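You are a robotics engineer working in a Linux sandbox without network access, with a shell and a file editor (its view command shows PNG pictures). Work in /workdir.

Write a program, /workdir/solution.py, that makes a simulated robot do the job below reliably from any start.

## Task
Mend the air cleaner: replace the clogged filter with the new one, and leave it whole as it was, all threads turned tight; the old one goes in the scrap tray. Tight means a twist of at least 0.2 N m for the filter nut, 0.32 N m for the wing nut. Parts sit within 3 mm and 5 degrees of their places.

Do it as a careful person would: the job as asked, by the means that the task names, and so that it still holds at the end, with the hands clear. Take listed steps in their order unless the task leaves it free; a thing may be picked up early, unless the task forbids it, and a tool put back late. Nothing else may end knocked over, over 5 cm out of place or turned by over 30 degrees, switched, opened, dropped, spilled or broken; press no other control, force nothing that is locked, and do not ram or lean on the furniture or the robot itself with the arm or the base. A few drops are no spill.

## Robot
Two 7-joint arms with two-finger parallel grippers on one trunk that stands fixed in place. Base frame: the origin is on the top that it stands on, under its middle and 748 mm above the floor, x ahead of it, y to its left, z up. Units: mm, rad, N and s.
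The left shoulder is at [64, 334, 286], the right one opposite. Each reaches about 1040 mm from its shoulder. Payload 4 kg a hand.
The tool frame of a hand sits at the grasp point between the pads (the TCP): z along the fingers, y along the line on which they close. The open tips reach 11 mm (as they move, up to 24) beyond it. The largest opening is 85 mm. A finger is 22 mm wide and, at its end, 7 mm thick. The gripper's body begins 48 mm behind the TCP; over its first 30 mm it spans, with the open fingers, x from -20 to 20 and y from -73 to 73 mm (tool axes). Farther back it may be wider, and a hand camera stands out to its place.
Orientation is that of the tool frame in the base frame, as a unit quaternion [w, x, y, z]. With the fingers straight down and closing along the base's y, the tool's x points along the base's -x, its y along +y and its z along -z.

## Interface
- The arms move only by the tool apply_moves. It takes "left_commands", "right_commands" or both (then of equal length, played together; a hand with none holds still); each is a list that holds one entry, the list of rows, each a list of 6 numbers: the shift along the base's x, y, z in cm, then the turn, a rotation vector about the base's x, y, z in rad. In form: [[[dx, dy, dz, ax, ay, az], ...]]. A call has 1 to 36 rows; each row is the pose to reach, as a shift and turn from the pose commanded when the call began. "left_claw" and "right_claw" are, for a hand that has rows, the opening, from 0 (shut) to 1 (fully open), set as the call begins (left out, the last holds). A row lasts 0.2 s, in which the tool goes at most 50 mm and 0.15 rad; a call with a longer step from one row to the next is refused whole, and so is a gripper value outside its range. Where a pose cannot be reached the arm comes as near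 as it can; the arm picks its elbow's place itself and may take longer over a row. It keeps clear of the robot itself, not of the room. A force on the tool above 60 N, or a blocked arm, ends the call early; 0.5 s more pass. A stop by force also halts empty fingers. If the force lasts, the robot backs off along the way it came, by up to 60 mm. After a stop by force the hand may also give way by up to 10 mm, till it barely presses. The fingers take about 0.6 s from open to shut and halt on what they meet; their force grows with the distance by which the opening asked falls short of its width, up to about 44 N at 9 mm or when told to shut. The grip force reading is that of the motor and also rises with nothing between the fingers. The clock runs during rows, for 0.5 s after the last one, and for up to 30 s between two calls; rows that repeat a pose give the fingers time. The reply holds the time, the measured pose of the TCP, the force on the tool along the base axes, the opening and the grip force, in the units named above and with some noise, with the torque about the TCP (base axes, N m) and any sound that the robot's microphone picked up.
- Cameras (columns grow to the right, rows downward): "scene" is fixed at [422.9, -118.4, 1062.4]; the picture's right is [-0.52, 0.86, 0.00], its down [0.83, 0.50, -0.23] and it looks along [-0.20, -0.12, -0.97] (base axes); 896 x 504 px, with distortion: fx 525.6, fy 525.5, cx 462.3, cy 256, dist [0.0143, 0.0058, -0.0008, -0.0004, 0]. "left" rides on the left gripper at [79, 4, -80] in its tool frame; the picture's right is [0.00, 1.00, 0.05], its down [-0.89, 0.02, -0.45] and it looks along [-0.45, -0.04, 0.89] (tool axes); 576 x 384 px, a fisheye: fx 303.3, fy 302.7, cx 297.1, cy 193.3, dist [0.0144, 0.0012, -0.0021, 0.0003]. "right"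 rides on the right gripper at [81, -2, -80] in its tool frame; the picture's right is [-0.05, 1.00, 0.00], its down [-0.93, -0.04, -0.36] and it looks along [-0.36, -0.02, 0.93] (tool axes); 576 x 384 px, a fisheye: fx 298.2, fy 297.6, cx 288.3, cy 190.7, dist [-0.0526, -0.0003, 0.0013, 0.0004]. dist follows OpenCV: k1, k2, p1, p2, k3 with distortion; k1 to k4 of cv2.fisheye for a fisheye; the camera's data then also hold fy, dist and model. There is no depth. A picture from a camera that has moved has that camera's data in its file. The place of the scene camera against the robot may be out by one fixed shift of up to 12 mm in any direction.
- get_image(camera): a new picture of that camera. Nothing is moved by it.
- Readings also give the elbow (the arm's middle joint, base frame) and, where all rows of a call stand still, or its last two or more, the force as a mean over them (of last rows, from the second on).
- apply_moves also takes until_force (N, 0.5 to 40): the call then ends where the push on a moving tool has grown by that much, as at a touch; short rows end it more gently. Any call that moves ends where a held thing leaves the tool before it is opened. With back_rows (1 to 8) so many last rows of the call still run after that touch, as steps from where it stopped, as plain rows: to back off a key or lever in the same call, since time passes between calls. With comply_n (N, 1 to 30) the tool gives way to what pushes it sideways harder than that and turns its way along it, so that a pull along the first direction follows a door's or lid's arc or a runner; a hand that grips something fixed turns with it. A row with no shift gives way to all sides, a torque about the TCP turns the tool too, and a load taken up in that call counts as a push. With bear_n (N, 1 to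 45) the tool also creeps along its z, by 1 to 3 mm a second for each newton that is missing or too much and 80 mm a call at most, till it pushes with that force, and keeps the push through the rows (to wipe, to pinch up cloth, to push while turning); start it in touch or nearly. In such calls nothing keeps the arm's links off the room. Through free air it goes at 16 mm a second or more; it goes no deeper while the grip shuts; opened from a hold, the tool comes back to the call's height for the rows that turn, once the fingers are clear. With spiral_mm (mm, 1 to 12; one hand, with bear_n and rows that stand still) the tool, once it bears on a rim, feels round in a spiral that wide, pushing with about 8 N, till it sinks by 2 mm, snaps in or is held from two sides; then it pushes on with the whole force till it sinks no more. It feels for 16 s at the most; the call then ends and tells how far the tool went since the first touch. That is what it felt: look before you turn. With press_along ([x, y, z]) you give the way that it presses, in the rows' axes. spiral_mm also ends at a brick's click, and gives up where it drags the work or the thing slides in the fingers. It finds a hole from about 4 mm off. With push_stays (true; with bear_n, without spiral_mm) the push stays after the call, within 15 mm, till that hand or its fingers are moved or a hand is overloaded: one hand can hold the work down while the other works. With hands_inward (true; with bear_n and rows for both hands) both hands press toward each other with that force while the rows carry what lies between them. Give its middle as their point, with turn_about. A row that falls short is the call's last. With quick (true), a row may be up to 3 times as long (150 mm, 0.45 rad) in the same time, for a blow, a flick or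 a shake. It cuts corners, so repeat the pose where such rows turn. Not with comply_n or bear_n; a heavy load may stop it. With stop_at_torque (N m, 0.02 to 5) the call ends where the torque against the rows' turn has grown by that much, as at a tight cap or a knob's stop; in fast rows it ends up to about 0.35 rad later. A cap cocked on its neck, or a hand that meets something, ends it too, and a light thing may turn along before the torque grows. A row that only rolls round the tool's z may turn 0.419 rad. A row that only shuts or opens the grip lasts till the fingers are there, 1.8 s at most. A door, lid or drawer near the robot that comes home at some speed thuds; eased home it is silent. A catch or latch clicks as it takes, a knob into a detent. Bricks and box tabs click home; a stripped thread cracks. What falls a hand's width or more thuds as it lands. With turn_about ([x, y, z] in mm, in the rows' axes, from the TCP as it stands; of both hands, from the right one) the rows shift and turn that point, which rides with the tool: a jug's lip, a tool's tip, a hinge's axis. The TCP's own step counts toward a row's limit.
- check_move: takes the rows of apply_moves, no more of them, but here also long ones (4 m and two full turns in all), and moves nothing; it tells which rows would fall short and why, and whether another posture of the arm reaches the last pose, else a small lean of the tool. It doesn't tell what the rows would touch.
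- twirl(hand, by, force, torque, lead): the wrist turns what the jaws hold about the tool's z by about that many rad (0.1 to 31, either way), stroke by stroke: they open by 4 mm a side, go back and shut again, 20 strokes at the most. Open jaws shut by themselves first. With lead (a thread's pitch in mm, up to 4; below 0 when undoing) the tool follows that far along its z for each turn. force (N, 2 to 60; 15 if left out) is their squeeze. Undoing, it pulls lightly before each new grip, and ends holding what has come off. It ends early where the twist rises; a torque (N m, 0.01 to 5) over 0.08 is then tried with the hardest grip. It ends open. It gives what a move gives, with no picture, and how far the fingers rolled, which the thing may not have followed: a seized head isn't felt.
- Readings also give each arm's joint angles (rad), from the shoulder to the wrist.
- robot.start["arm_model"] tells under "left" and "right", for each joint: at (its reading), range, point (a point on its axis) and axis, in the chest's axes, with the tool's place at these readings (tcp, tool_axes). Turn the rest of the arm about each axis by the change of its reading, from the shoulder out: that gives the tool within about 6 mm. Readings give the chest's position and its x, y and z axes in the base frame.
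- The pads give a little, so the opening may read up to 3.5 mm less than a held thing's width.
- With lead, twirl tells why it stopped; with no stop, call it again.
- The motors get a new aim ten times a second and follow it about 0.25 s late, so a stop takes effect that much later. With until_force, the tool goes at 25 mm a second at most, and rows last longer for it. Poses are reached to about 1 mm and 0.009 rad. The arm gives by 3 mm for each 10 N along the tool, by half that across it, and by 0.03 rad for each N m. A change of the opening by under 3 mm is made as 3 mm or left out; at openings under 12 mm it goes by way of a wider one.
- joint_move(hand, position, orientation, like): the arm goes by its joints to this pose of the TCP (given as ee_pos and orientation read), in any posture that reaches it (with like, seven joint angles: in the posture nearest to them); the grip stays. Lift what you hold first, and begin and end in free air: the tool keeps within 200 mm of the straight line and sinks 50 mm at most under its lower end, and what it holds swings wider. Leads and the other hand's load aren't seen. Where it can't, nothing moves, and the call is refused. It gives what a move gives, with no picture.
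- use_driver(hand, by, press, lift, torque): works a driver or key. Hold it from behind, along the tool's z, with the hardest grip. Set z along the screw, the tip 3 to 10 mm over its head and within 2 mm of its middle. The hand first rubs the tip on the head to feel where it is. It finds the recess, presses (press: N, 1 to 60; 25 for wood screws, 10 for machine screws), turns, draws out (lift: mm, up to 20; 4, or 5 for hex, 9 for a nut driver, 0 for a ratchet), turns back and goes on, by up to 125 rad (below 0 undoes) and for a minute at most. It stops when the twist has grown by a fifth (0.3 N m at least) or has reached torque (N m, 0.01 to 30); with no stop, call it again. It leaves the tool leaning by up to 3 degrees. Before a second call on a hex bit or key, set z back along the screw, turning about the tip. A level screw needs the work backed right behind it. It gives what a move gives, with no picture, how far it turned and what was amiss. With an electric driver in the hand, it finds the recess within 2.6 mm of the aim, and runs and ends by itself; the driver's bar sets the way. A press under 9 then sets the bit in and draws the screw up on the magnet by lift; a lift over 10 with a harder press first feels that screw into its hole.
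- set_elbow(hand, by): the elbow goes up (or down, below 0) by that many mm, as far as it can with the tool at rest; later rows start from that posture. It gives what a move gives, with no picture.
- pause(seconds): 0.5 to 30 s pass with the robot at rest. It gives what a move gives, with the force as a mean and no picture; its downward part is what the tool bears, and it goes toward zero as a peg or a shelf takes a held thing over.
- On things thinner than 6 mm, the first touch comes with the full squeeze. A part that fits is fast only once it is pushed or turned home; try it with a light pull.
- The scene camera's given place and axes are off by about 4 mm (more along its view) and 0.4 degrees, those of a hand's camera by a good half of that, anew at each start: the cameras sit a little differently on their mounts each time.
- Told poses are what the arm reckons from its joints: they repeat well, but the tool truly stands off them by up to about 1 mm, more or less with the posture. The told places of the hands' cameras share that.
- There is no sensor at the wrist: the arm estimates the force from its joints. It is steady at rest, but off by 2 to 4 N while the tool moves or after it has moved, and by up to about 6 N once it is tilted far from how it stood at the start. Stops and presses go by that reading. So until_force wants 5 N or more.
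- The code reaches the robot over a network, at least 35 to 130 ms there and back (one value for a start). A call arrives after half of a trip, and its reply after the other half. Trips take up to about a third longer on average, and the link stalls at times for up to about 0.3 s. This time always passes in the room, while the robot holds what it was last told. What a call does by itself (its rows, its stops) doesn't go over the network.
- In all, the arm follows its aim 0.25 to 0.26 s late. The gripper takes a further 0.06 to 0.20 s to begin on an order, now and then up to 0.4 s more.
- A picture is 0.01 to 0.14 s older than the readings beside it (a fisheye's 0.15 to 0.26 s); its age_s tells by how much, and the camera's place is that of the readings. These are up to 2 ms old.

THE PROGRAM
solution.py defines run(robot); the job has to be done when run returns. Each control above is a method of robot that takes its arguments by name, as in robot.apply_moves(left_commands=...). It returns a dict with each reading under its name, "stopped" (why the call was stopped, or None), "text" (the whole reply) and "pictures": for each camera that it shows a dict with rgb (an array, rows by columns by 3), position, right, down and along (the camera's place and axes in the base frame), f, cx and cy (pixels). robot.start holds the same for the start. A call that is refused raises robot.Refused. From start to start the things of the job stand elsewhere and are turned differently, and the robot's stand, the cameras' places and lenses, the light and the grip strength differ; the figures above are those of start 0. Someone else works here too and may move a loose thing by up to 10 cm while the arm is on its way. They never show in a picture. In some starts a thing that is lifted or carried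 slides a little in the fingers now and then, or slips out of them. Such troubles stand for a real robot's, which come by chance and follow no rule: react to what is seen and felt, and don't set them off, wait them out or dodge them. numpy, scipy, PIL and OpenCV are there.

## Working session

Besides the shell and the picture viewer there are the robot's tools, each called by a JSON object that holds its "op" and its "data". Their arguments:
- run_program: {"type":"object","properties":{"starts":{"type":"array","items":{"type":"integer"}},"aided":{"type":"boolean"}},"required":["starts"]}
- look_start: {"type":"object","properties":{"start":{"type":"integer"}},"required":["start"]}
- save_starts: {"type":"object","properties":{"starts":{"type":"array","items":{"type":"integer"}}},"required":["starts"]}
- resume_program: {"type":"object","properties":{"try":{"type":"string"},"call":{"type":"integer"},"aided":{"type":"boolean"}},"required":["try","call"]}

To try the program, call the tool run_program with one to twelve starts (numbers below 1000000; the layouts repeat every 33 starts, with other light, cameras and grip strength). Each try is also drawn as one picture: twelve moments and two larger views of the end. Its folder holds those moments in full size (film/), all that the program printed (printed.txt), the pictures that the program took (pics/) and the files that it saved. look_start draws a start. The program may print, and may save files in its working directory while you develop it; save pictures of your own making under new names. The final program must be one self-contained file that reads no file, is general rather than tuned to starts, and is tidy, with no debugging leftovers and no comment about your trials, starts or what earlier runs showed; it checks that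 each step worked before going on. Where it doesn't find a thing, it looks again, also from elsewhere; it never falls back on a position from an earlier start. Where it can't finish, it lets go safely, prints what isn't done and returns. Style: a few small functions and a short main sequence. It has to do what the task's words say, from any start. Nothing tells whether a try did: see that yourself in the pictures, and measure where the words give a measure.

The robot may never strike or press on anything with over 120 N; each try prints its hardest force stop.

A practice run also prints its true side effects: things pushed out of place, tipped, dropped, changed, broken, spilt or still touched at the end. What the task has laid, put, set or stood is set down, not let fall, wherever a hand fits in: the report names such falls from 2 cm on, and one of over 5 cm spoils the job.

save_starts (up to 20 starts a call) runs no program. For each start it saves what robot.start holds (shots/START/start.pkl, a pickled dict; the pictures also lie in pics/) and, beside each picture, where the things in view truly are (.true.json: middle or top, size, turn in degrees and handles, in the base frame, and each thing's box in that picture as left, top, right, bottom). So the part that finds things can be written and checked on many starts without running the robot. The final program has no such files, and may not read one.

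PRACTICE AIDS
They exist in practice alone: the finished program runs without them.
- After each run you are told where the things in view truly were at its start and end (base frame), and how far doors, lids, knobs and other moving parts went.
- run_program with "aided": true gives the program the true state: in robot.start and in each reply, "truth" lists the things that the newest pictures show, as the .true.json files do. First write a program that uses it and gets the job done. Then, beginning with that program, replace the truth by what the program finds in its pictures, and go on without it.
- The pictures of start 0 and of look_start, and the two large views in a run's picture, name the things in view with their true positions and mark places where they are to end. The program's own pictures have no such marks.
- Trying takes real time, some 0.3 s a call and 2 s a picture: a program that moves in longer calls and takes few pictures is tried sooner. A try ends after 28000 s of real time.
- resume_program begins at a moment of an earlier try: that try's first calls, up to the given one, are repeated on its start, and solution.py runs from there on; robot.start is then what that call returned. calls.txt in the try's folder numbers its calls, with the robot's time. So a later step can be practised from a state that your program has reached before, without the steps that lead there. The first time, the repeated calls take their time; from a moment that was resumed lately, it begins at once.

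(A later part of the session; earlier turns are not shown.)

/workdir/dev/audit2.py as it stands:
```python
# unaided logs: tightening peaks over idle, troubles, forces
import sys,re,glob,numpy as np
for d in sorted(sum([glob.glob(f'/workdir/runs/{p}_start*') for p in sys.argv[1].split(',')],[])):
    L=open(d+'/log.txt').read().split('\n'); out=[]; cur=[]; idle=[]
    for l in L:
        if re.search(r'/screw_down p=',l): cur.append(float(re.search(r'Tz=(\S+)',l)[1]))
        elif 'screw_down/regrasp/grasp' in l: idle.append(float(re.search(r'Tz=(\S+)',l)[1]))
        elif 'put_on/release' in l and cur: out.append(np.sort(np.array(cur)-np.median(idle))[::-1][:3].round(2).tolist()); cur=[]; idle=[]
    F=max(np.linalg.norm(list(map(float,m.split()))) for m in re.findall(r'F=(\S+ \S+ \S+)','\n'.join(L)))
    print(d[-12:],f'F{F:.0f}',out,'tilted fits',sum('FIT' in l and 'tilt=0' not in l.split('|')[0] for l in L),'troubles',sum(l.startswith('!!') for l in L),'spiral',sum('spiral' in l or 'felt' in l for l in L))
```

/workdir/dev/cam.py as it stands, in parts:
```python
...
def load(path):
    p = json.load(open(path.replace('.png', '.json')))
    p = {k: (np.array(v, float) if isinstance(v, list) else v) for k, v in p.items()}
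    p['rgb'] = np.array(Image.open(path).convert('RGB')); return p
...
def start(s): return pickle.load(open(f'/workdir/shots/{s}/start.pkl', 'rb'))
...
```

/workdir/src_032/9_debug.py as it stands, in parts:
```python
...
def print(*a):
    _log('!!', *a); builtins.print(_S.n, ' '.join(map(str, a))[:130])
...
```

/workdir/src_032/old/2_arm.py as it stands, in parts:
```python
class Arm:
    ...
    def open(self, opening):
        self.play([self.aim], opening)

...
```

{"op": "run_program", "data": {"starts": [297,303,306,330,331,332,333,334,335,336,337,338]}}

```text
start 297: the program ran to its end; ended at 1033 s after 563 calls; force stops 0; side effects: none; picture: runs/039_start297/film.png
truly, at the start (base frame, mm): new filter middle [157.0, -571.0, 23.0], turned 0.0 degrees; filter cover middle [83.0, -187.0, 90.0], turned 83.0 degrees; wing nut middle [83.0, -187.0, 151.0], turned -115.0 degrees; cleaner scrap top [175.0, 66.0, -4.0], turned 66.0 degrees
truly, at the end (base frame, mm): filter cover middle [83.0, -188.0, 90.0], turned 129.0 degrees; wing nut middle [83.0, -187.0, 149.0], turned -115.0 degrees; clogged filter middle [173.0, 64.0, 27.0], turned 37.0 degrees; cleaner scrap top [175.0, 66.0, -4.0], turned 66.0 degrees
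275 put_on: the new filter slipped out of the hand
466 put_on: the filter cover slipped out of the hand
END cpu 52

start 303: the program ran to its end; ended at 878 s after 443 calls; force stops 0; side effects: none; picture: runs/039_start303/film.png
truly, at the start (base frame, mm): new filter middle [244.0, 138.0, 25.0], turned -133.0 degrees; filter cover middle [138.0, -96.0, 94.0], turned -84.0 degrees; wing nut middle [138.0, -96.0, 155.0], turned -84.0 degrees; cleaner scrap top [301.0, -349.0, -4.0], turned -59.0 degrees; leaflet middle [512.0, -82.0, 131.0], turned -85.0 degrees; scrap tray middle [301.0, -349.0, 9.0], turned -59.0 degrees
truly, at the end (base frame, mm): filter cover middle [138.0, -96.0, 94.0], turned -84.0 degrees; wing nut middle [138.0, -96.0, 155.0], turned -114.0 degrees; clogged filter middle [300.0, -349.0, 28.0], turned 158.0 degrees; cleaner scrap top [301.0, -349.0, -4.0], turned -59.0 degrees
END cpu 39

start 306: the program ran to its end; ended at 1026 s after 497 calls; force stops 0; side effects: none; picture: runs/039_start306/film.png
truly, at the start (base frame, mm): new filter middle [308.0, -555.0, 22.0], turned 14.0 degrees; filter cover middle [208.0, -257.0, 82.0], turned 85.0 degrees; wing nut middle [208.0, -257.0, 136.0], turned 85.0 degrees; cleaner scrap top [152.0, 67.0, -2.0], turned 86.0 degrees
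truly, at the end (base frame, mm): filter cover middle [208.0, -258.0, 82.0], turned 80.0 degrees; wing nut middle [208.0, -257.0, 136.0], turned 142.0 degrees; clogged filter middle [151.0, 68.0, 26.0], turned 49.0 degrees; cleaner scrap top [152.0, 67.0, -2.0], turned 86.0 degrees
END cpu 40

start 330: the program ran to its end; ended at 1022 s after 531 calls; force stops 0; side effects: none; picture: runs/039_start330/film.png
truly, at the start (base frame, mm): new filter middle [157.0, -571.0, 23.0], turned 0.0 degrees; filter cover middle [83.0, -187.0, 90.0], turned 83.0 degrees; wing nut middle [83.0, -187.0, 151.0], turned -115.0 degrees; cleaner scrap top [175.0, 66.0, -4.0], turned 66.0 degrees
truly, at the end (base frame, mm): filter cover middle [83.0, -187.0, 90.0], turned 110.0 degrees; wing nut middle [83.0, -187.0, 149.0], turned -119.0 degrees; clogged filter middle [174.0, 66.0, 27.0], turned 49.0 degrees; cleaner scrap top [175.0, 66.0, -4.0], turned 66.0 degrees
307 put_on: the left arm stopped: stopped in row 5 (left hand): the arm was blocked (arm near the other arm); the commanded pose is no
END cpu 46

start 331: the program ran to its end; ended at 1000 s after 521 calls; force stops 0; side effects: none; picture: runs/039_start331/film.png
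truly, at the start (base frame, mm): new filter middle [97.0, 201.0, 23.0], turned -169.0 degrees; filter cover middle [137.0, -159.0, 84.0], turned -90.0 degrees; wing nut middle [137.0, -159.0, 138.0], turned -163.0 degrees; cleaner scrap top [304.0, -396.0, -1.0], turned -90.0 degrees; leaflet middle [476.0, -56.0, 135.0], turned -81.0 degrees; scrap tray middle [304.0, -396.0, 11.0], turned -90.0 degrees
truly, at the end (base frame, mm): filter cover middle [137.0, -160.0, 84.0], turned -89.0 degrees; wing nut middle [137.0, -159.0, 137.0], turned 177.0 degrees; clogged filter middle [305.0, -397.0, 27.0], turned 126.0 degrees; cleaner scrap top [304.0, -396.0, -1.0], turned -90.0 degrees
112 put_aside: the filter cover slipped out of the hand
297 put_on: the filter nut slipped out of the hand
407 put_on: the wing nut slipped out of the hand
427 put_on: the wing nut slipped out of the hand
END cpu 68

start 332: the program ran to its end; ended at 788 s after 407 calls; force stops 0; side effects: none; picture: runs/039_start332/film.png
truly, at the start (base frame, mm): new filter middle [289.0, 252.0, 27.0], turned -98.0 degrees; filter cover middle [151.0, -49.0, 89.0], turned -95.0 degrees; wing nut middle [151.0, -49.0, 145.0], turned -162.0 degrees; cleaner scrap top [205.0, -298.0, 2.0], turned -77.0 degrees; leaflet middle [465.0, -34.0, 137.0], turned -82.0 degrees; scrap tray middle [205.0, -298.0, 15.0], turned -77.0 degrees
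truly, at the end (base frame, mm): filter cover middle [151.0, -50.0, 89.0], turned -95.0 degrees; wing nut middle [151.0, -49.0, 143.0], turned -15.0 degrees; clogged filter middle [204.0, -300.0, 31.0], turned -176.0 degrees; cleaner scrap top [205.0, -298.0, 2.0], turned -77.0 degrees
END cpu 35

start 333: the program ran to its end; ended at 918 s after 476 calls; force stops 0; side effects: none; picture: runs/039_start333/film.png
truly, at the start (base frame, mm): new filter middle [91.0, 215.0, 25.0], turned 140.0 degrees; filter cover middle [113.0, 84.0, 95.0], turned -86.0 degrees; wing nut middle [113.0, 84.0, 156.0], turned -86.0 degrees; cleaner scrap top [199.0, -166.0, -4.0], turned -77.0 degrees; leaflet middle [429.0, 115.0, 131.0], turned -88.0 degrees; scrap tray middle [199.0, -166.0, 9.0], turned -77.0 degrees
truly, at the end (base frame, mm): new filter middle [113.0, 85.0, 76.0], turned 8.0 degrees; filter cover middle [114.0, 84.0, 95.0], turned -85.0 degrees; filter nut middle [113.0, 84.0, 117.0], turned 42.0 degrees; wing nut middle [113.0, 84.0, 156.0], turned -77.0 degrees; clogged filter middle [199.0, -168.0, 28.0], turned -45.0 degrees
END cpu 35

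start 334: the program ran to its end; ended at 1005 s after 557 calls; force stops 0; side effects: none; picture: runs/039_start334/film.png
truly, at the start (base frame, mm): new filter middle [248.0, 140.0, 27.0], turned -179.0 degrees; filter cover middle [133.0, 164.0, 90.0], turned -88.0 degrees; wing nut middle [133.0, 164.0, 145.0], turned -86.0 degrees; cleaner scrap top [107.0, -168.0, 3.0], turned -89.0 degrees; leaflet middle [469.0, 123.0, 123.0], turned -76.0 degrees
truly, at the end (base frame, mm): new filter middle [133.0, 165.0, 73.0], turned 135.0 degrees; filter cover middle [134.0, 165.0, 90.0], turned -83.0 degrees; filter nut middle [133.0, 164.0, 110.0], turned 41.0 degrees; wing nut middle [133.0, 164.0, 144.0], turned -89.0 degrees; clogged filter middle [106.0, -168.0, 32.0], turned -39.0 degrees
END cpu 35

start 335: the program ran to its end; ended at 942 s after 499 calls; force stops 0; side effects: none; picture: runs/039_start335/film.png
truly, at the start (base frame, mm): new filter middle [252.0, 529.0, 29.0], turned -31.0 degrees; filter cover middle [141.0, 217.0, 94.0], turned -90.0 degrees; wing nut middle [141.0, 217.0, 151.0], turned -90.0 degrees; cleaner scrap top [179.0, -128.0, 3.0], turned -104.0 degrees; leaflet middle [397.0, 247.0, 141.0], turned -88.0 degrees; scrap tray middle [179.0, -128.0, 16.0], turned -104.0 degrees
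truly, at the end (base frame, mm): new filter middle [142.0, 217.0, 77.0], turned 87.0 degrees; filter cover middle [142.0, 217.0, 94.0], turned -91.0 degrees; filter nut middle [141.0, 217.0, 115.0], turned -46.0 degrees; wing nut middle [141.0, 217.0, 151.0], turned 28.0 degrees; clogged filter middle [179.0, -128.0, 33.0], turned -39.0 degrees; cleaner scrap top [179.0, -130.0, 3.0], turned -104.0 degrees
END cpu 38

start 336: the program ran to its end; ended at 981 s after 511 calls; force stops 0; side effects: none; picture: runs/039_start336/film.png
truly, at the start (base frame, mm): new filter middle [244.0, 138.0, 25.0], turned -133.0 degrees; filter cover middle [138.0, -96.0, 94.0], turned -84.0 degrees; wing nut middle [138.0, -96.0, 155.0], turned -84.0 degrees; cleaner scrap top [301.0, -349.0, -4.0], turned -59.0 degrees; leaflet middle [512.0, -82.0, 131.0], turned -85.0 degrees; scrap tray middle [301.0, -349.0, 9.0], turned -59.0 degrees
truly, at the end (base frame, mm): filter cover middle [138.0, -96.0, 94.0], turned -84.0 degrees; wing nut middle [138.0, -96.0, 155.0], turned -123.0 degrees; clogged filter middle [302.0, -349.0, 28.0], turned -130.0 degrees; cleaner scrap top [301.0, -350.0, -4.0], turned -59.0 degrees
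210 scrap: the clogged filter slipped out of the hand
288 put_on: the new filter slipped out of the hand
END cpu 59

start 337: the program ran to its end; ended at 24 s after 48 calls; force stops 0; side effects: none; picture: runs/039_start337/film.png
truly, at the start (base frame, mm): new filter middle [260.0, 57.0, 23.0], turned 34.0 degrees; filter cover middle [139.0, 106.0, 86.0], turned -95.0 degrees; wing nut middle [139.0, 106.0, 141.0], turned 8.0 degrees; cleaner scrap top [242.0, -79.0, -2.0], turned -95.0 degrees; leaflet middle [477.0, 154.0, 125.0], turned -97.0 degrees; scrap tray middle [242.0, -79.0, 12.0], turned -95.0 degrees
truly, at the end (base frame, mm): new filter middle [260.0, 57.0, 23.0], turned 34.0 degrees; filter cover middle [139.0, 106.0, 86.0], turned -95.0 degrees; wing nut middle [139.0, 106.0, 141.0], turned 8.0 degrees; cleaner scrap top [242.0, -79.0, -2.0], turned -95.0 degrees; leaflet middle [477.0, 154.0, 125.0], turned -97.0 degrees; scrap tray middle [242.0, -79.0, 12.0], turned -95.0 degrees
1 survey: it found no way there; nothing moved
2 survey: it found no way there; nothing moved
3 survey: it found no way there; nothing moved
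4 survey: it found no way there; nothing moved
5 survey: it found no way there; nothing moved
6 survey: it found no way there; nothing moved
7 survey: it found no way there; nothing moved
8 survey: it found no way there; nothing moved
9 survey: it found no way there; nothing moved
10 survey: it found no way there; nothing moved
11 survey: it found no way there; nothing moved
12 survey: it found no way there; nothing moved
13 withdraw: it found no way there; nothing moved
14 withdraw: it found no way there; nothing moved
15 withdraw: it found no way there; nothing moved
16 withdraw: it found no way there; nothing moved
17 withdraw: it found no way there; nothing moved
18 withdraw: it found no way there; nothing moved
19 withdraw: it found no way there; nothing moved
20 withdraw: it found no way there; nothing moved
21 withdraw: it found no way there; nothing moved
22 withdraw: it found no way there; nothing moved
23 withdraw: it found no way there; nothing moved
24 withdraw: it found no way there; nothing moved
24 Not done: survey
24 Not done: feel bench
24 Not done: measure cleaner
24 Not done: put aside the wing nut
24 Not done: put aside the filter cover
24 Not done: put aside the filter nut
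24 Not done: scrap the clogged filter
24 Not done: put on the new filter
24 Not done: put on the filter nut
24 Not done: put on the filter cover
24 Not done: put on the wing nut
END cpu 1

start 338: the program ran to its end; ended at 951 s after 486 calls; force stops 0; side effects: none; picture: runs/039_start338/film.png
truly, at the start (base frame, mm): new filter middle [119.0, 229.0, 32.0], turned 70.0 degrees; filter cover middle [149.0, 120.0, 102.0], turned -94.0 degrees; wing nut middle [149.0, 120.0, 165.0], turned -127.0 degrees; cleaner scrap top [90.0, -156.0, 4.0], turned -90.0 degrees; leaflet middle [442.0, -17.0, 132.0], turned -91.0 degrees
truly, at the end (base frame, mm): new filter middle [149.0, 121.0, 84.0], turned 88.0 degrees; filter cover middle [149.0, 121.0, 102.0], turned -94.0 degrees; filter nut middle [149.0, 120.0, 125.0], turned -14.0 degrees; wing nut middle [149.0, 120.0, 163.0], turned -57.0 degrees; clogged filter middle [87.0, -159.0, 36.0], turned -42.0 degrees; cleaner scrap top [90.0, -156.0, 4.0], turned -90.0 degrees
END cpu 41
```

```bash
cd /workdir; head -12 runs/039_start337/calls.txt | cut -c1-400; head -12 runs/039_start337/log.txt | cut -c1-500; cat src/9_debug.py; ls shots | wc -l; grep -E '^(close 1|far|stud)' dev/stress.out
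```

```text
1 0.8 s apply_moves
2 1.8 s apply_moves
3 2.8 s apply_moves
4 3.8 s apply_moves
5 4.8 s apply_moves
6 5.7 s apply_moves
7 6.7 s apply_moves
8 7.7 s apply_moves
9 8.7 s apply_moves
10 9.7 s apply_moves
11 10.6 s apply_moves
12 11.6 s apply_moves
== 0 survey bench=0.0 scale=1.000 stud=0.0 0.0 0.00
1 1 l survey/travel/unwind p=365.8 278.9 353.6 y=3.14 F=0 0 0 Tz=0.00 w=85.3
!! survey: it found no way there; nothing moved
2 2 l survey/travel/unwind p=365.6 279.0 353.6 y=3.14 F=0 0 -0 Tz=0.00 w=85.3
!! survey: it found no way there; nothing moved
3 3 l survey/travel/unwind p=365.7 279.0 353.6 y=3.14 F=0 0 0 Tz=-0.01 w=85.3
!! survey: it found no way there; nothing moved
4 4 l survey/travel/unwind p=365.6 279.0 353.6 y=3.14 F=0 0 0 Tz=0.01 w=85.3
!! survey: it found no way there; nothing moved
5 5 l survey/travel/unwind p=365.7 279.0 353.6 y=3.14 F=0 0 0 Tz=0.00 w=85.3
!! survey: it found no way there; nothing moved
6 6 l survey/travel/unwind p=365.7 278.9 353.6 y=3.14 F=0 0 0 Tz=0.01 w=85.3
import sys, json, time, traceback, builtins, pickle
_run = run
def _f(v, n=1): return ' '.join(f'{x:.{n}f}' for x in np.ravel(v))
def _log(*a): builtins.print(*a, file=open('log.txt', 'a'))
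def print(*a):
    _log('!!', *a); builtins.print(_S.n, ' '.join(map(str, a))[:130])
class _Spy:
    def __init__(s, robot):
        s.robot, s.start, s.Refused, s.n, s.last, s.T = robot, robot.start, robot.Refused, 0, robot.start, {}
    def where(s):
        names = [f.name for f in traceback.extract_stack()[:-2]]
        names = [n for n in names[len(names) - names[::-1].index('run'):] if n not in ('play', 'attempt', '<lambda>', '<listcomp>', '<genexpr>', 'line', 'to_height', 'go', 'fetch')]
        return '/'.join(names[-3:])
    def apply_moves(s, **kw):
        r = s.last = s.robot.apply_moves(**kw); s.n += 1
        h = 'left' if 'left_commands' in kw else 'right'; g = lambda k: r[f'{h}_{k}']
        e = Rotation.from_quat(np.roll(g('orientation'), -1)).as_euler('ZYX')
        extra = [l for l in r['text'].split('\n') if not l.startswith(('left_', 'right_', 'chest', 'clock')) and 'joints allow' not in l and 'stops so far' not in l]
        extra = [re.sub(r'stopped in row.*force on the tool changed.*', 'TOUCH', re.sub(r'stopped in row.*torque grew.*', 'TORQUE', l)) for l in extra]
        _log(f"{s.n} {r['clock']:.0f} {h[0]} {s.where()} p={_f(g('ee_pos'))} y={e[0]:.2f}" + (f" l={e[1]:.2f}" if abs(e[1]) > .02 else '') + f" F={_f(g('contact_force'), 0)} Tz={g('ft_torque')[2]:.2f} w={g('grip_width')}" + (f" q={_f(g('joint angles'))}" if s.where().endswith('travel') or extra[:1] not in ([], ['TOUCH'], ['TORQUE']) else ''), *extra)
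        return r
    def check_move(s, **kw):
        r = s.robot.check_move(**kw); s.n += 1
        if 'every row' not in r['text']: _log(s.n, 'check', s.where(), re.sub(r'(, \d+)+', '..', r['text'])[:150])
        return r
    def get_image(s, camera):
        r = s.robot.get_image(camera=camera); s.n += 1
        T = r.get('truth', []); s.T.update({t['name']: t for t in T})
        part = None; f = sys._getframe()
        while f and part is None: part = f.f_locals.get('part'); f = f.f_back
        name = getattr(part, 'name', None)
        json.dump(dict(n=s.n, cam=camera, where=s.where(), part=name, truth=T, **{k: s.last.get(f'{camera}_{k}') for k in ('ee_pos', 'orientation', 'grip_width')}), o := open('views.jsonl', 'a'), default=lambda a: np.array(a).tolist()); o.write('\n'); o.close()
        return r
    def __getattr__(s, k):
        def call(**kw):
            r = getattr(s.robot, k)(**kw); s.n += 1; _log(s.n, k, kw, r.get('clock'), r.get(f"{kw.get('hand')}_joint angles"), r.get(f"{kw.get('hand')}_ee_pos"), r.get('stopped')); return r
        return call
_fit, _attempt = fit, attempt
def fit(views, part, *a):
    t0 = time.process_time(); r = me, sc, po = _fit(views, part, *a); t = _S.T.get(part.name)
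    _log(_S.n, f'FIT {part.name} x{len(views)} {sc:.2f}/{me:.2f} at {_f(po[:3], 0)} yaw={np.degrees(po[3]):.0f} tilt={np.degrees(po[4]):.0f} {time.process_time() - t0:.0f}s', f"| err={_f(po[:3] - t['centre'])} yaw={t['yaw']} tilt={t['tilt']}" if t else '')
    return r
def attempt(job, step, *parts):
    state = dict(job={k: getattr(job, k) for k in ('bench', 'scale', 'stud', 'stroke', 'relay')}, bare=np.packbits(job.bare), main=job.main and job.arms.index(job.main), tones=[a.bench_tone for a in job.arms], arms=[(np.median(a.camera_errors, 0) if a.camera_errors else None, a.parked) for a in job.arms], parts=[(p.pose, p.on_stud, p.lost) for p in job.parts + [job.tray]])
    pickle.dump(state, open(f'state_{_S.n}.pkl', 'wb'))
    _log('==', _S.n, step.__name__, *[p.name for p in parts], f'bench={job.bench:.1f} scale={job.scale:.3f} stud={_f(job.stud)}', _f(job.stroke or 0, 2))
    return _attempt(job, step, *parts)
def _restore(robot, blob):
    import zlib, base64
    state = pickle.loads(zlib.decompress(base64.b64decode(blob))); job = Job(robot); job.__dict__.update(state['job']); job.resize(job.scale)
    job.bare = np.unpackbits(state['bare'])[:job.bare.size].reshape(job.bare.shape) > 0; job.main = job.arms[state['main']]
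    x = BENCH_GRID[..., 0]; job.beyond = x - np.maximum.accumulate(np.where(job.bare | (x < job.stud[0] + 90), x, x.min()))
    for a, a.bench_tone in zip(job.arms, state.get('tones', [])): pass
    for a, (e, a.parked) in zip(job.arms, state['arms']): a.camera_errors = [e] * 3
    for p, (p.pose, p.on_stud, p.lost) in zip(job.parts + [job.tray], state['parts']): pass
    return job
def run(robot):
    global _S
    _S = _Spy(robot)
    try: _run(_S); builtins.print('END cpu', round(time.process_time()))
    except Exception as e:
        _log(traceback.format_exc()); builtins.print('FAIL', repr(e)[:200])
133
close 1.0 clogged filter 78 err [  0.76   1.42 115.45] val [0.52 0.65 0.78] [('024_start149:214', 115.5, 0.52), ('024_start149:207', 112.8, 0.54), ('030_start201:218', 1.8, 0.69)]
close 1.0 filter cover 79 err [0.75 1.42 1.77] val [0.45 0.53 0.59] [('031_start231:394', 1.8, 0.58), ('026_start176:136', 1.8, 0.64), ('031_start231:121', 1.7, 0.56)]
close 1.0 filter nut 78 err [0.72 1.27 1.61] val [0.58 0.63 0.8 ] [('030_start204:269', 1.6, 0.82), ('030_start221:266', 1.5, 0.69), ('031_start238:256', 1.5, 0.67)]
close 1.0 new filter 64 err [0.65 1.27 1.82] val [0.64 0.69 0.78] [('030_start221:238', 1.8, 0.7), ('026_start192:246', 1.7, 0.7), ('031_start244:263', 1.6, 0.75)]
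close 1.0 wing nut 80 err [0.86 1.33 2.1 ] val [0.5  0.55 0.6 ] [('026_start170:112', 2.1, 0.62), ('026_start170:379', 2.0, 0.57), ('026_start176:433', 1.8, 0.65)]
far 0.0 filter nut 45 err [1.59 3.47 4.22] val [0.52 0.81 1.25] [('026_start195:341', 4.2, 0.88), ('026_start165:241', 3.8, 1.32), ('026_start165:199', 3.7, 1.3)]
far 0.0 wing nut 23 err [1.86 3.17 3.39] val [0.65 0.66 0.78] [('031_start233:209', 3.4, 0.81), ('031_start233:186', 3.2, 0.82), ('024_start162:188', 3.2, 0.83)]
far 1.0 filter nut 45 err [1.48 3.53 4.22] val [0.52 0.8  1.24] [('026_start195:341', 4.2, 0.87), ('031_start250:222', 3.8, 1.25), ('026_start165:241', 3.8, 1.32)]
far 1.0 wing nut 23 err [1.86 3.   3.18] val [0.64 0.65 0.77] [('024_start162:188', 3.2, 0.83), ('030_start199:216', 3.1, 0.64), ('031_start233:186', 3.0, 0.83)]
```

{"op": "save_starts", "data": {"starts": [337]}}

```text
shots/337: start.pkl, pics/000_scene.true.json, pics/000_right.true.json, pics/000_left.true.json
```

{"op": "look_start", "data": {"start": 337}}

```text
clock: 0.0
left_ee_pos: [365.7, 279.0, 353.6]
left_orientation: [0.0, 0.0, 1.0, 0.0]
left_contact_force: [0.2, 0.1, 0.0]
left_ft_torque: [-0.01, 0.03, 0.0]
left_grip_width: 85.3
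left_finger_force: 0.0
left_joint angles: [1.993, -0.508, 1.234, 1.74, 0.476, 1.583, 2.344]
left_elbow: [149.9, 507.9, 656.0]
right_ee_pos: [376.3, 1.8, 305.4]
right_orientation: [0.0, 0.0, 1.0, 0.0]
right_contact_force: [-0.1, 0.1, 0.2]
right_ft_torque: [-0.04, -0.04, -0.02]
right_grip_width: 85.3
right_finger_force: 0.1
right_joint angles: [0.693, 0.375, -0.169, 1.403, 0.063, 1.368, 2.278]
right_elbow: [181.2, -235.8, 678.1]
chest position: [0.1, 0.1, 285.7]
chest axes: [[1.0, 0.0003, 0.0], [-0.0003, 1.0, 0.0], [0.0, 0.0, 1.0]]
pictures: runs/041_start337/pics/000_scene.png, runs/041_start337/pics/000_right.png, runs/041_start337/pics/000_left.png
```

```bash
cd /workdir; python - <<'E'
import pickle,glob,numpy as np
np.set_printoptions(precision=2,suppress=True,linewidth=200)
R=[]
for f in glob.glob('shots/*/start.pkl'):
    n=int(f.split('/')[1]); s=pickle.load(open(f,'rb'))
    for h in ('left','right'):
        q=np.array(s[h+'_joint angles']); R.append((n,h,np.array(s[h+'_ee_pos']),q))
print(len(R))
for n,h,p,q in sorted(R,key=lambda r:r[0]%33):
    if q[1]<0 and abs(q[2])>0.6: print(n,n%33,h,p,q)
print()
for n,h,p,q in R:
    if n%33==7: print(n,h,p,q)
P=np.array([r[2]*[1,1 if r[1]=='left' else -1,1] for r in R]); print(P.min(0),P.max(0))
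Q=np.array([r[3]*[1,1,1,1,1,1,1] for r in R]); print(Q.min(0),Q.max(0))
s=pickle.load(open('shots/337/start.pkl','rb')); print(s['arm_model']['left']['range'])
E
grep -h joint_move runs/0[23]*/log.txt | cut -c1-330 | tail -20
```

```text
268
2 2 right [ 299.3 -227.9  424.9] [ 1.56 -0.26  0.84  1.62  0.2   1.7   2.44]
1058 2 right [ 343.2 -305.1  392. ] [ 1.87 -0.55  1.06  1.68  0.47  1.73  2.35]
1025 2 right [ 293.5 -235.6  433.4] [ 1.44 -0.26  0.76  1.6   0.18  1.72  2.48]
1091 2 right [ 380.6 -258.3  339.7] [ 2.22 -0.68  1.22  1.73  0.63  1.66  2.11]
1026 3 left [323.9 326.6 412.4] [ 1.52 -0.41  0.97  1.66  0.34  1.72  2.6 ]
5 5 left [318.2 439.9 393.9] [-1.72 -0.16 -1.08  1.63 -0.14  1.58 -2.5 ]
1095 6 right [ 315.3 -334.9  442.1] [ 1.47 -0.4   0.92  1.57  0.32  1.81  2.64]
1030 7 left [325.4 324.8 415.1] [ 1.58 -0.42  0.99  1.64  0.36  1.74  2.56]
1063 7 left [350.4 298.  361. ] [ 1.88 -0.52  1.14  1.76  0.47  1.61  2.37]
337 7 left [365.7 279.  353.6] [ 1.99 -0.51  1.23  1.74  0.48  1.58  2.34]
1031 8 left [311.8 337.5 441.9] [-1.37 -0.27 -0.92  1.53 -0.22  1.77 -2.72]
1000 10 left [304.8 220.2 423.8] [ 1.41 -0.19  0.78  1.6   0.14  1.68  2.52]
1033 10 left [366.8 277.2 336.8] [ 2.07 -0.61  1.2   1.78  0.56  1.59  2.22]
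10 10 left [423.5 341.1 328.7] [ 2.1  -0.75  1.29  1.67  0.72  1.68  2.34]
1038 15 right [ 329.1 -321.   416. ] [ 1.79 -0.55  0.98  1.63  0.46  1.81  2.37]
17 17 left [314.  443.6 404.7] [-1.71 -0.16 -1.05  1.6  -0.14  1.62 -2.48]
19 19 right [ 333.7 -316.5  371.9] [ 1.8  -0.57  1.03  1.76  0.48  1.68  2.34]
1010 20 right [ 326.2 -323.2  398.9] [ 1.77 -0.56  0.97  1.69  0.47  1.77  2.36]
1011 21 left [401.  367.1 395.7] [ 1.89 -0.54  1.31  1.53  0.53  1.74  2.62]
1078 22 right [ 308.  -340.3  411.5] [ 1.4  -0.42  0.89  1.69  0.33  1.72  2.64]
1012 22 right [ 305.7 -449.4  421.7] [-1.27 -0.11 -0.7   1.56 -0.07  1.66 -2.57]
25 25 left [351.1 296.9 402.9] [ 2.   -0.6   1.05  1.63  0.53  1.81  2.24]
1081 25 left [422.6 342.4 352.7] [ 2.06 -0.65  1.33  1.61  0.64  1.68  2.44]
1016 26 left [372.7 268.3 370.4] [ 2.19 -0.67  1.14  1.67  0.61  1.75  2.13]
1082 26 left [286.5 243.5 441.8] [ 1.62 -0.34  0.81  1.59  0.25  1.78  2.36]
28 28 right [ 312.8 -337.4  404.5] [ 1.7  -0.58  0.91  1.7   0.46  1.8   2.37]
1052 29 left [298.8 228.6 437.1] [ 1.65 -0.29  0.88  1.58  0.23  1.74  2.4 ]
1022 32 left [381.7 386.5 353.5] [ 1.81 -0.64  1.22  1.7   0.59  1.67  2.55]

1096 left [492.4 388.1 346.6] [ 0.35  0.34  0.71  1.39 -0.22  1.49 -2.79]
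1096 right [374.7 -36.6 306. ] [ 0.63  0.31 -0.16  1.5   0.05  1.34  2.35]
1030 left [325.4 324.8 415.1] [ 1.58 -0.42  0.99  1.64  0.36  1.74  2.56]
1030 right [375.8  12.2 305.7] [ 0.82  0.38  0.    1.38 -0.    1.38  2.32]
1063 left [350.4 298.  361. ] [ 1.88 -0.52  1.14  1.76  0.47  1.61  2.37]
1063 right [375.9  15.9 378.4] [ 0.84  0.37  0.03  1.16 -0.01  1.6   2.32]
7 left [290.8 238.4 423.4] [ 0.87 -0.18  0.38  1.64  0.07  1.67  2.66]
7 right [376.3  13.4 306.1] [ 0.85  0.38  0.04  1.38 -0.01  1.38  2.33]
337 left [365.7 279.  353.6] [ 1.99 -0.51  1.23  1.74  0.48  1.58  2.34]
337 right [376.3   1.8 305.4] [ 0.69  0.38 -0.17  1.4   0.06  1.37  2.28]
[271.7 -80.5 295.3] [543.  642.  453.9]
[-1.72 -0.75 -1.08  0.48 -0.39  1.32 -2.94] [2.22 0.86 1.38 1.78 0.72 1.96 2.85]
[[-3.05433, 3.05433], [-2.19911, 2.19911], [-3.05433, 3.05433], [0.03491, 2.53073], [-3.05433, 3.05433], [-2.04204, 2.04204], [-3.05433, 3.05433]]
18 joint_move {'hand': 'right', 'position': [258.91518984661263, -580.6646110807947, 380.0], 'orientation': [5.5136483084885744e-17, 0.9004471023526769, -0.43496553411123023, -2.663395745443685e-17], 'like': [-0.9, 0.02, 0, 1.6, 0, 1.5, 0]} 33.1 [-0.63, 0.005, 0.278, 1.62, -0.002, 1.513, 0.009] [259.1, -580.7, 380.2] None
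253 joint_move {'hand': 'left', 'position': [258.91518984661263, 580.6646110807947, 380.0], 'orientation': [5.5136483084885744e-17, 0.9004471023526769, 0.43496553411123023, 2.663395745443685e-17], 'like': [-0.9, 0.02, 0, 1.6, 0, 1.5, 0]} 450.0 [-0.609, 0.005, 0.3, 1.62, -0.002, 1.515, 0.01] [258.9, 580.9, 380.3] None
653 joint_move {'hand': 'right', 'position': [258.91518984661263, -580.6646110807947, 380.0], 'orientation': [5.5136483084885744e-17, 0.9004471023526769, -0.43496553411123023, -2.663395745443685e-17], 'like': [-0.9, 0.02, 0, 1.6, 0, 1.5, 0]} 847.7 [-0.646, 0.007, 0.258, 1.618, 0.0, 1.517, 0.009] [258.9, -580.5, 380.0] None
1207 joint_move {'hand': 'right', 'position': [258.91518984661263, -580.6646110807947, 380.0], 'orientation': [5.5136483084885744e-17, 0.9004471023526769, -0.43496553411123023, -2.663395745443685e-17], 'like': [-0.9, 0.02, 0, 1.6, 0, 1.5, 0]} 1395.4 [-0.66, 0.007, 0.246, 1.618, 0.002, 1.517, 0.009] [258.7, -580.8, 380.1] None
321 joint_move {'hand': 'left', 'position': [258.91518984661263, 580.6646110807947, 380.0], 'orientation': [5.5136483084885744e-17, 0.9004471023526769, 0.43496553411123023, 2.663395745443685e-17], 'like': [-0.9, 0.02, 0, 1.6, 0, 1.5, 0]} 578.9 [-0.761, 0.007, 0.148, 1.618, -0.002, 1.513, 0.007] [258.6, 580.8, 380.0] None
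457 joint_move {'hand': 'left', 'position': [258.91518984661263, 580.6646110807947, 380.0], 'orientation': [5.5136483084885744e-17, 0.9004471023526769, 0.43496553411123023, 2.663395745443685e-17], 'like': [-0.9, 0.02, 0, 1.6, 0, 1.5, 0]} 908.1 [-0.689, 0.01, 0.218, 1.616, 0.002, 1.518, 0.007] [258.4, 581.4, 379.6] None
718 joint_move {'hand': 'left', 'position': [258.91518984661263, 580.6646110807947, 380.0], 'orientation': [5.5136483084885744e-17, 0.9004471023526769, 0.43496553411123023, 2.663395745443685e-17], 'like': [-0.9, 0.02, 0, 1.6, 0, 1.5, 0]} 1440.7 [-0.712, 0.009, 0.19, 1.614, 0.003, 1.517, -0.002] [259.1, 580.5, 380.5] None
195 joint_move {'hand': 'left', 'position': [258.91518984661263, 580.6646110807947, 380.0], 'orientation': [5.5136483084885744e-17, 0.9004471023526769, 0.43496553411123023, 2.663395745443685e-17], 'like': [-0.9, 0.02, 0, 1.6, 0, 1.5, 0]} 369.1 [-0.688, 0.007, 0.22, 1.618, -0.003, 1.515, 0.005] [259.0, 580.5, 380.0] None
219 joint_move {'hand': 'left', 'position': [258.91518984661263, 580.6646110807947, 380.0], 'orientation': [5.5136483084885744e-17, 0.9004471023526769, 0.43496553411123023, 2.663395745443685e-17], 'like': [-0.9, 0.02, 0, 1.6, 0, 1.5, 0]} 403.1 [-0.679, 0.009, 0.232, 1.616, -0.005, 1.518, 0.014] [259.3, 580.5, 380.3] None
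453 joint_move {'hand': 'left', 'position': [258.91518984661263, 580.6646110807947, 380.0], 'orientation': [5.5136483084885744e-17, 0.9004471023526769, 0.43496553411123023, 2.663395745443685e-17], 'like': [-0.9, 0.02, 0, 1.6, 0, 1.5, 0]} 828.7 [-0.686, 0.003, 0.216, 1.621, 0.003, 1.511, -0.002] [258.5, 580.0, 380.1] None
18 joint_move {'hand': 'right', 'position': [258.91518984661263, -580.6646110807947, 380.0], 'orientation': [5.5136483084885744e-17, 0.9004471023526769, -0.43496553411123023, -2.663395745443685e-17], 'like': [-0.9, 0.02, 0, 1.6, 0, 1.5, 0]} 30.5 [-0.674, 0.009, 0.236, 1.618, -0.003, 1.517, 0.007] [259.0, -580.8, 379.7] None
201 joint_move {'hand': 'left', 'position': [258.91518984661263, 580.6646110807947, 380.0], 'orientation': [5.5136483084885744e-17, 0.9004471023526769, 0.43496553411123023, 2.663395745443685e-17], 'like': [-0.9, 0.02, 0, 1.6, 0, 1.5, 0]} 394.2 [-0.679, 0.005, 0.225, 1.62, 0.002, 1.513, 0.0] [258.5, 580.6, 380.3] None
225 joint_move {'hand': 'left', 'position': [258.91518984661263, 580.6646110807947, 380.0], 'orientation': [5.5136483084885744e-17, 0.9004471023526769, 0.43496553411123023, 2.663395745443685e-17], 'like': [-0.9, 0.02, 0, 1.6, 0, 1.5, 0]} 468.3 [-0.67, 0.007, 0.232, 1.618, 0.003, 1.517, 0.0] [259.0, 580.4, 379.9] None
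18 joint_move {'hand': 'right', 'position': [258.91518984661263, -580.6646110807947, 380.0], 'orientation': [5.5136483084885744e-17, 0.9004471023526769, -0.43496553411123023, -2.663395745443685e-17], 'like': [-0.9, 0.02, 0, 1.6, 0, 1.5, 0]} 31.8 [-0.737, 0.01, 0.171, 1.616, -0.003, 1.515, 0.01] [259.2, -580.6, 380.0] None
218 joint_move {'hand': 'left', 'position': [258.91518984661263, 580.6646110807947, 380.0], 'orientation': [5.5136483084885744e-17, 0.9004471023526769, 0.43496553411123023, 2.663395745443685e-17], 'like': [-0.9, 0.02, 0, 1.6, 0, 1.5, 0]} 423.8 [-0.63, 0.007, 0.279, 1.62, -0.005, 1.517, 0.012] [258.9, 580.6, 379.9] None
440 joint_move {'hand': 'left', 'position': [258.91518984661263, 580.6646110807947, 380.0], 'orientation': [5.5136483084885744e-17, 0.9004471023526769, 0.43496553411123023, 2.663395745443685e-17], 'like': [-0.9, 0.02, 0, 1.6, 0, 1.5, 0]} 833.2 [-0.717, 0.007, 0.194, 1.62, -0.003, 1.513, 0.01] [258.3, 581.1, 380.0] None
204 joint_move {'hand': 'left', 'position': [258.91518984661263, 580.6646110807947, 380.0], 'orientation': [5.5136483084885744e-17, 0.9004471023526769, 0.43496553411123023, 2.663395745443685e-17], 'like': [-0.9, 0.02, 0, 1.6, 0, 1.5, 0]} 393.1 [-0.653, 0.007, 0.253, 1.618, 0.0, 1.515, 0.003] [259.0, 580.8, 380.0] None
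2 joint_move {'hand': 'right', 'position': [258.91518984661263, -79.33538891920531, 380.0], 'orientation': [5.5136483084885744e-17, 0.9004471023526769, 0.43496553411123023, 2.663395745443685e-17], 'like': [0.9, 0.02, 0, 1.6, 0, 1.5, 0]} 7.7 [1.026, 0.01, 0.133, 1.616, -0.002, 1.515, 0.005] [258.8, -79.4, 379.6] None
222 joint_move {'hand': 'left', 'position': [258.91518984661263, 580.6646110807947, 380.0], 'orientation': [5.5136483084885744e-17, 0.9004471023526769, 0.43496553411123023, 2.663395745443685e-17], 'like': [-0.9, 0.02, 0, 1.6, 0, 1.5, 0]} 419.6 [-0.749, 0.009, 0.159, 1.616, -0.002, 1.517, 0.009] [258.2, 580.5, 379.9] None
199 joint_move {'hand': 'left', 'position': [258.91518984661263, 580.6646110807947, 380.0], 'orientation': [5.5136483084885744e-17, 0.9004471023526769, 0.43496553411123023, 2.663395745443685e-17], 'like': [-0.9, 0.02, 0, 1.6, 0, 1.5, 0]} 398.4 [-0.621, 0.005, 0.286, 1.623, 0.0, 1.513, 0.005] [258.6, 580.6, 379.3] None
```

```bash
cd /workdir; awk '$1>=285 && $1<=330 || /^==|^!!/' runs/039_start330/log.txt | cut -c1-330; cd dev; python audit2.py 039 | cut -c1-220
```

```text
== 0 survey bench=0.0 scale=1.000 stud=0.0 0.0 0.00
== 22 feel_bench bench=0.0 scale=1.000 stud=86.8 -186.4 0.00
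== 29 measure_cleaner bench=-7.6 scale=1.000 stud=86.8 -186.4 0.00
== 47 put_aside wing nut bench=-7.6 scale=1.032 stud=82.2 -187.5 -0.95 1.95
== 106 put_aside filter cover bench=-7.6 scale=1.032 stud=82.2 -187.5 -0.85 1.95
== 121 put_aside filter nut bench=-7.6 scale=1.032 stud=82.2 -187.5 -0.85 1.95
== 204 scrap clogged filter bench=-7.6 scale=1.032 stud=82.2 -187.5 -0.85 1.95
== 261 put_on new filter bench=-7.6 scale=1.032 stud=82.2 -187.5 -0.85 1.95
285 559 l pick/approach/touch p=225.5 -119.9 104.0 y=-1.22 F=1 1 0 Tz=-0.07 w=83.2
286 560 l approach/look_closely/look p=225.3 -120.1 104.2 y=-1.23 F=1 0 1 Tz=-0.08 w=83.2
287 FIT new filter x1 0.72/1.04 at 225 -120 23 yaw=0 tilt=0 1s 
288 561 l put_on/pick/align p=225.5 -120.0 104.0 y=-1.23 F=1 1 0 Tz=-0.08 w=83.2
289 562 l put_on/pick/align p=224.8 -119.8 103.5 y=-1.22 F=1 1 0 Tz=-0.10 w=83.2
290 565 l put_on/pick/touch p=224.7 -120.2 57.8 y=-1.22 F=-1 -1 2 Tz=-0.01 w=83.2
291 567 l put_on/pick/grasp p=224.8 -120.2 57.9 y=-1.22 F=-1 -0 2 Tz=-0.02 w=56.7
293 572 l put_on/lower_onto_stud/travel p=82.0 -187.6 225.6 y=-0.00 F=2 -1 0 Tz=-0.05 w=56.7 q=1.4 0.6 -0.3 1.3 0.2 1.2 -1.7
294 572 l put_on/lower_onto_stud/align p=82.0 -187.3 225.8 y=-0.00 F=2 -0 0 Tz=-0.05 w=56.7
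295 573 l put_on/lower_onto_stud/align p=82.1 -187.4 225.6 y=0.01 F=2 -1 0 Tz=-0.07 w=56.7
296 580 l put_on/lower_onto_stud/touch p=81.8 -187.7 107.3 y=0.01 F=1 1 1 Tz=-0.01 w=56.7 TOUCH
297 581 l put_on/release p=81.8 -187.7 107.2 y=0.01 F=1 0 1 Tz=-0.02 w=82.4
298 582 l put_on/release p=81.6 -187.8 152.3 y=0.01 F=2 -1 -0 Tz=-0.18 w=82.4
299 584 l put_on/align p=81.9 -187.8 152.0 y=0.01 F=1 -0 -0 Tz=-0.17 w=14.0
300 585 l put_on/align p=82.2 -187.2 152.1 y=-0.00 F=1 -1 1 Tz=-0.11 w=14.0
301 586 l put_on/feel_top p=82.9 -187.0 142.4 y=-0.00 F=1 -1 2 Tz=-0.09 w=14.0
302 588 l put_on/feel_top/touch p=82.8 -187.9 128.0 y=-0.00 F=1 -0 2 Tz=-0.13 w=14.0 TOUCH
303 589 l put_on/feel_top p=82.7 -187.2 158.4 y=-0.00 F=3 -0 0 Tz=-0.16 w=14.0
== 303 put_on filter nut bench=-7.6 scale=1.032 stud=82.2 -187.5 -0.85 1.95
304 check approach/travel/count_reachable left hand would fall short: row 11.. (row 11: the arm would meet the other arm; short by 8.0 mm and 0.052 rad; another posture of the arm reaches the 
305 check approach/travel/count_reachable left hand would fall short: row 14.. (row 14: the arm would meet the other arm; short by 3.0 mm and 0.0 rad; another posture of the arm reaches the la
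307 591 l pick/approach/travel p=89.6 -194.0 208.5 y=-0.00 F=0 1 1 Tz=-0.09 w=85.3 q=1.3 0.6 -0.3 1.4 0.2 1.2 -1.6 stopped in row 5 (left hand): the arm was blocked (arm near the other arm); the commanded pose is now the measured one
!! put_on: the left arm stopped: stopped in row 5 (left hand): the arm was blocked (arm near the other arm); the commanded pose is now the measured one
308 check approach/travel/count_reachable left hand would fall short: row 8.. (row 8: the arm would meet the other arm; short by 9.0 mm and 0.052 rad; another posture of the arm reaches the la
309 check approach/travel/count_reachable left hand would fall short: row 13.. (row 13: the arm would meet the other arm; short by 7.0 mm and 0.0 rad; another posture of the arm reaches the la
310 check approach/travel/count_reachable left hand would fall short: row 8.. (row 8: the arm would meet the other arm; short by 9.0 mm and 0.0 rad; another posture of the arm reaches the last
311 check approach/travel/count_reachable left hand would fall short: row 6.. (row 6: the arm would meet the other arm; short by 0.0 mm and 0.297 rad; another posture of the arm reaches the la
312 check approach/travel/count_reachable left hand would fall short: row 8.. (row 8: the arm would meet the other arm; short by 9.0 mm and 0.0 rad; another posture of the arm reaches the last
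313 check approach/travel/count_reachable left hand would fall short: row 8.. (row 8: the arm would meet the other arm; short by 9.0 mm and 0.07 rad; another posture of the arm reaches the las
314 check approach/travel/count_reachable left hand would fall short: row 8.. (row 8: the arm would meet the other arm; short by 6.0 mm and 0.0 rad; another posture of the arm reaches the last
315 check approach/travel/count_reachable left hand would fall short: row 7.. (row 7: the arm would meet the other arm; short by 4.0 mm and 0.0 rad; another posture of the arm reaches the last
316 check approach/travel/count_reachable left hand would fall short: row 6.. (row 6: the arm would meet the other arm; short by 0.0 mm and 0.297 rad; another posture of the arm reaches the la
317 check approach/travel/count_reachable left hand would fall short: row 7.. (row 7: the arm would meet the other arm; short by 4.0 mm and 0.0 rad; another posture of the arm reaches the last
319 596 l pick/approach/travel p=223.0 -315.1 75.4 y=-1.12 F=0 1 2 Tz=-0.09 w=85.3 q=1.2 1.1 -0.5 0.8 0.4 1.3 -0.4
320 597 l pick/approach/touch p=222.8 -315.0 62.8 y=-1.12 F=-0 0 3 Tz=-0.10 w=85.3
321 598 l approach/look_closely/look p=222.9 -315.4 63.5 y=-1.12 F=0 0 3 Tz=-0.10 w=85.3
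322 FIT filter nut x1 0.72/1.21 at 224 -315 1 yaw=0 tilt=0 0s 
323 600 l put_on/pick/align p=222.9 -315.4 63.4 y=-1.12 F=0 0 3 Tz=-0.10 w=55.9
324 601 l put_on/pick/align p=224.0 -315.2 63.2 y=-1.12 F=-0 0 2 Tz=-0.10 w=55.9
325 604 l put_on/pick/touch p=223.6 -315.2 17.8 y=-1.12 F=2 1 1 Tz=-0.05 w=55.9
326 605 l put_on/pick/grasp p=223.7 -315.2 18.2 y=-1.12 F=1 1 1 Tz=-0.06 w=26.7
327 check lower_onto_stud/travel/count_reachable left hand would fall short: row 18.. (row 18: the arm would meet the other arm; short by 10.0 mm and 0.0 rad; another posture of the arm reaches the l
328 check lower_onto_stud/travel/count_reachable left hand would fall short: row 17.. (row 17: the arm would meet the other arm; short by 10.0 mm and 0.0 rad; another posture of the arm reaches the l
330 610 l put_on/lower_onto_stud/travel p=82.2 -187.6 186.4 y=-0.01 F=2 -1 -1 Tz=-0.17 w=26.7 q=1.4 0.6 -0.2 1.4 0.2 1.1 -1.6
== 417 put_on filter cover bench=-7.6 scale=1.032 stud=82.2 -187.5 -0.85 1.95
== 462 put_on wing nut bench=-7.6 scale=1.032 stud=82.2 -187.5 -0.85 1.95
== 529 withdraw bench=-7.6 scale=1.032 stud=82.2 -187.5 -0.85 1.95
039_start297 F12 [[0.85, 0.62, 0.46], [0.81, 0.75, 0.64]] tilted fits 0 troubles 2 spiral 0
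039_start303 F12 [[0.78, 0.67, 0.66], [0.87, 0.86, 0.65]] tilted fits 0 troubles 0 spiral 0
039_start306 F13 [[1.02, 0.85, 0.67], [0.73, 0.69, 0.62]] tilted fits 0 troubles 0 spiral 0
039_start330 F11 [[0.51, 0.5, 0.43], [1.0, 0.85, 0.57]] tilted fits 0 troubles 1 spiral 0
039_start331 F10 [[0.81, 0.8, 0.58], [0.82, 0.73, 0.65]] tilted fits 2 troubles 4 spiral 0
039_start332 F11 [[1.1, 0.54, 0.52], [1.01, 0.82, 0.74]] tilted fits 0 troubles 0 spiral 0
039_start333 F11 [[1.22, 0.66, 0.5], [0.99, 0.78, 0.63]] tilted fits 0 troubles 0 spiral 0
039_start334 F11 [[1.02, 0.68, 0.64], [0.87, 0.85, 0.7]] tilted fits 0 troubles 0 spiral 0
039_start335 F11 [[0.75, 0.64, 0.6], [0.7, 0.64, 0.6]] tilted fits 0 troubles 0 spiral 0
039_start336 F12 [[1.36, 1.1, 0.44], [1.12, 0.66, 0.42]] tilted fits 0 troubles 2 spiral 0
039_start337 F0 [] tilted fits 0 troubles 35 spiral 0
039_start338 F13 [[0.57, 0.53, 0.47], [0.88, 0.88, 0.76]] tilted fits 0 troubles 0 spiral 0
```

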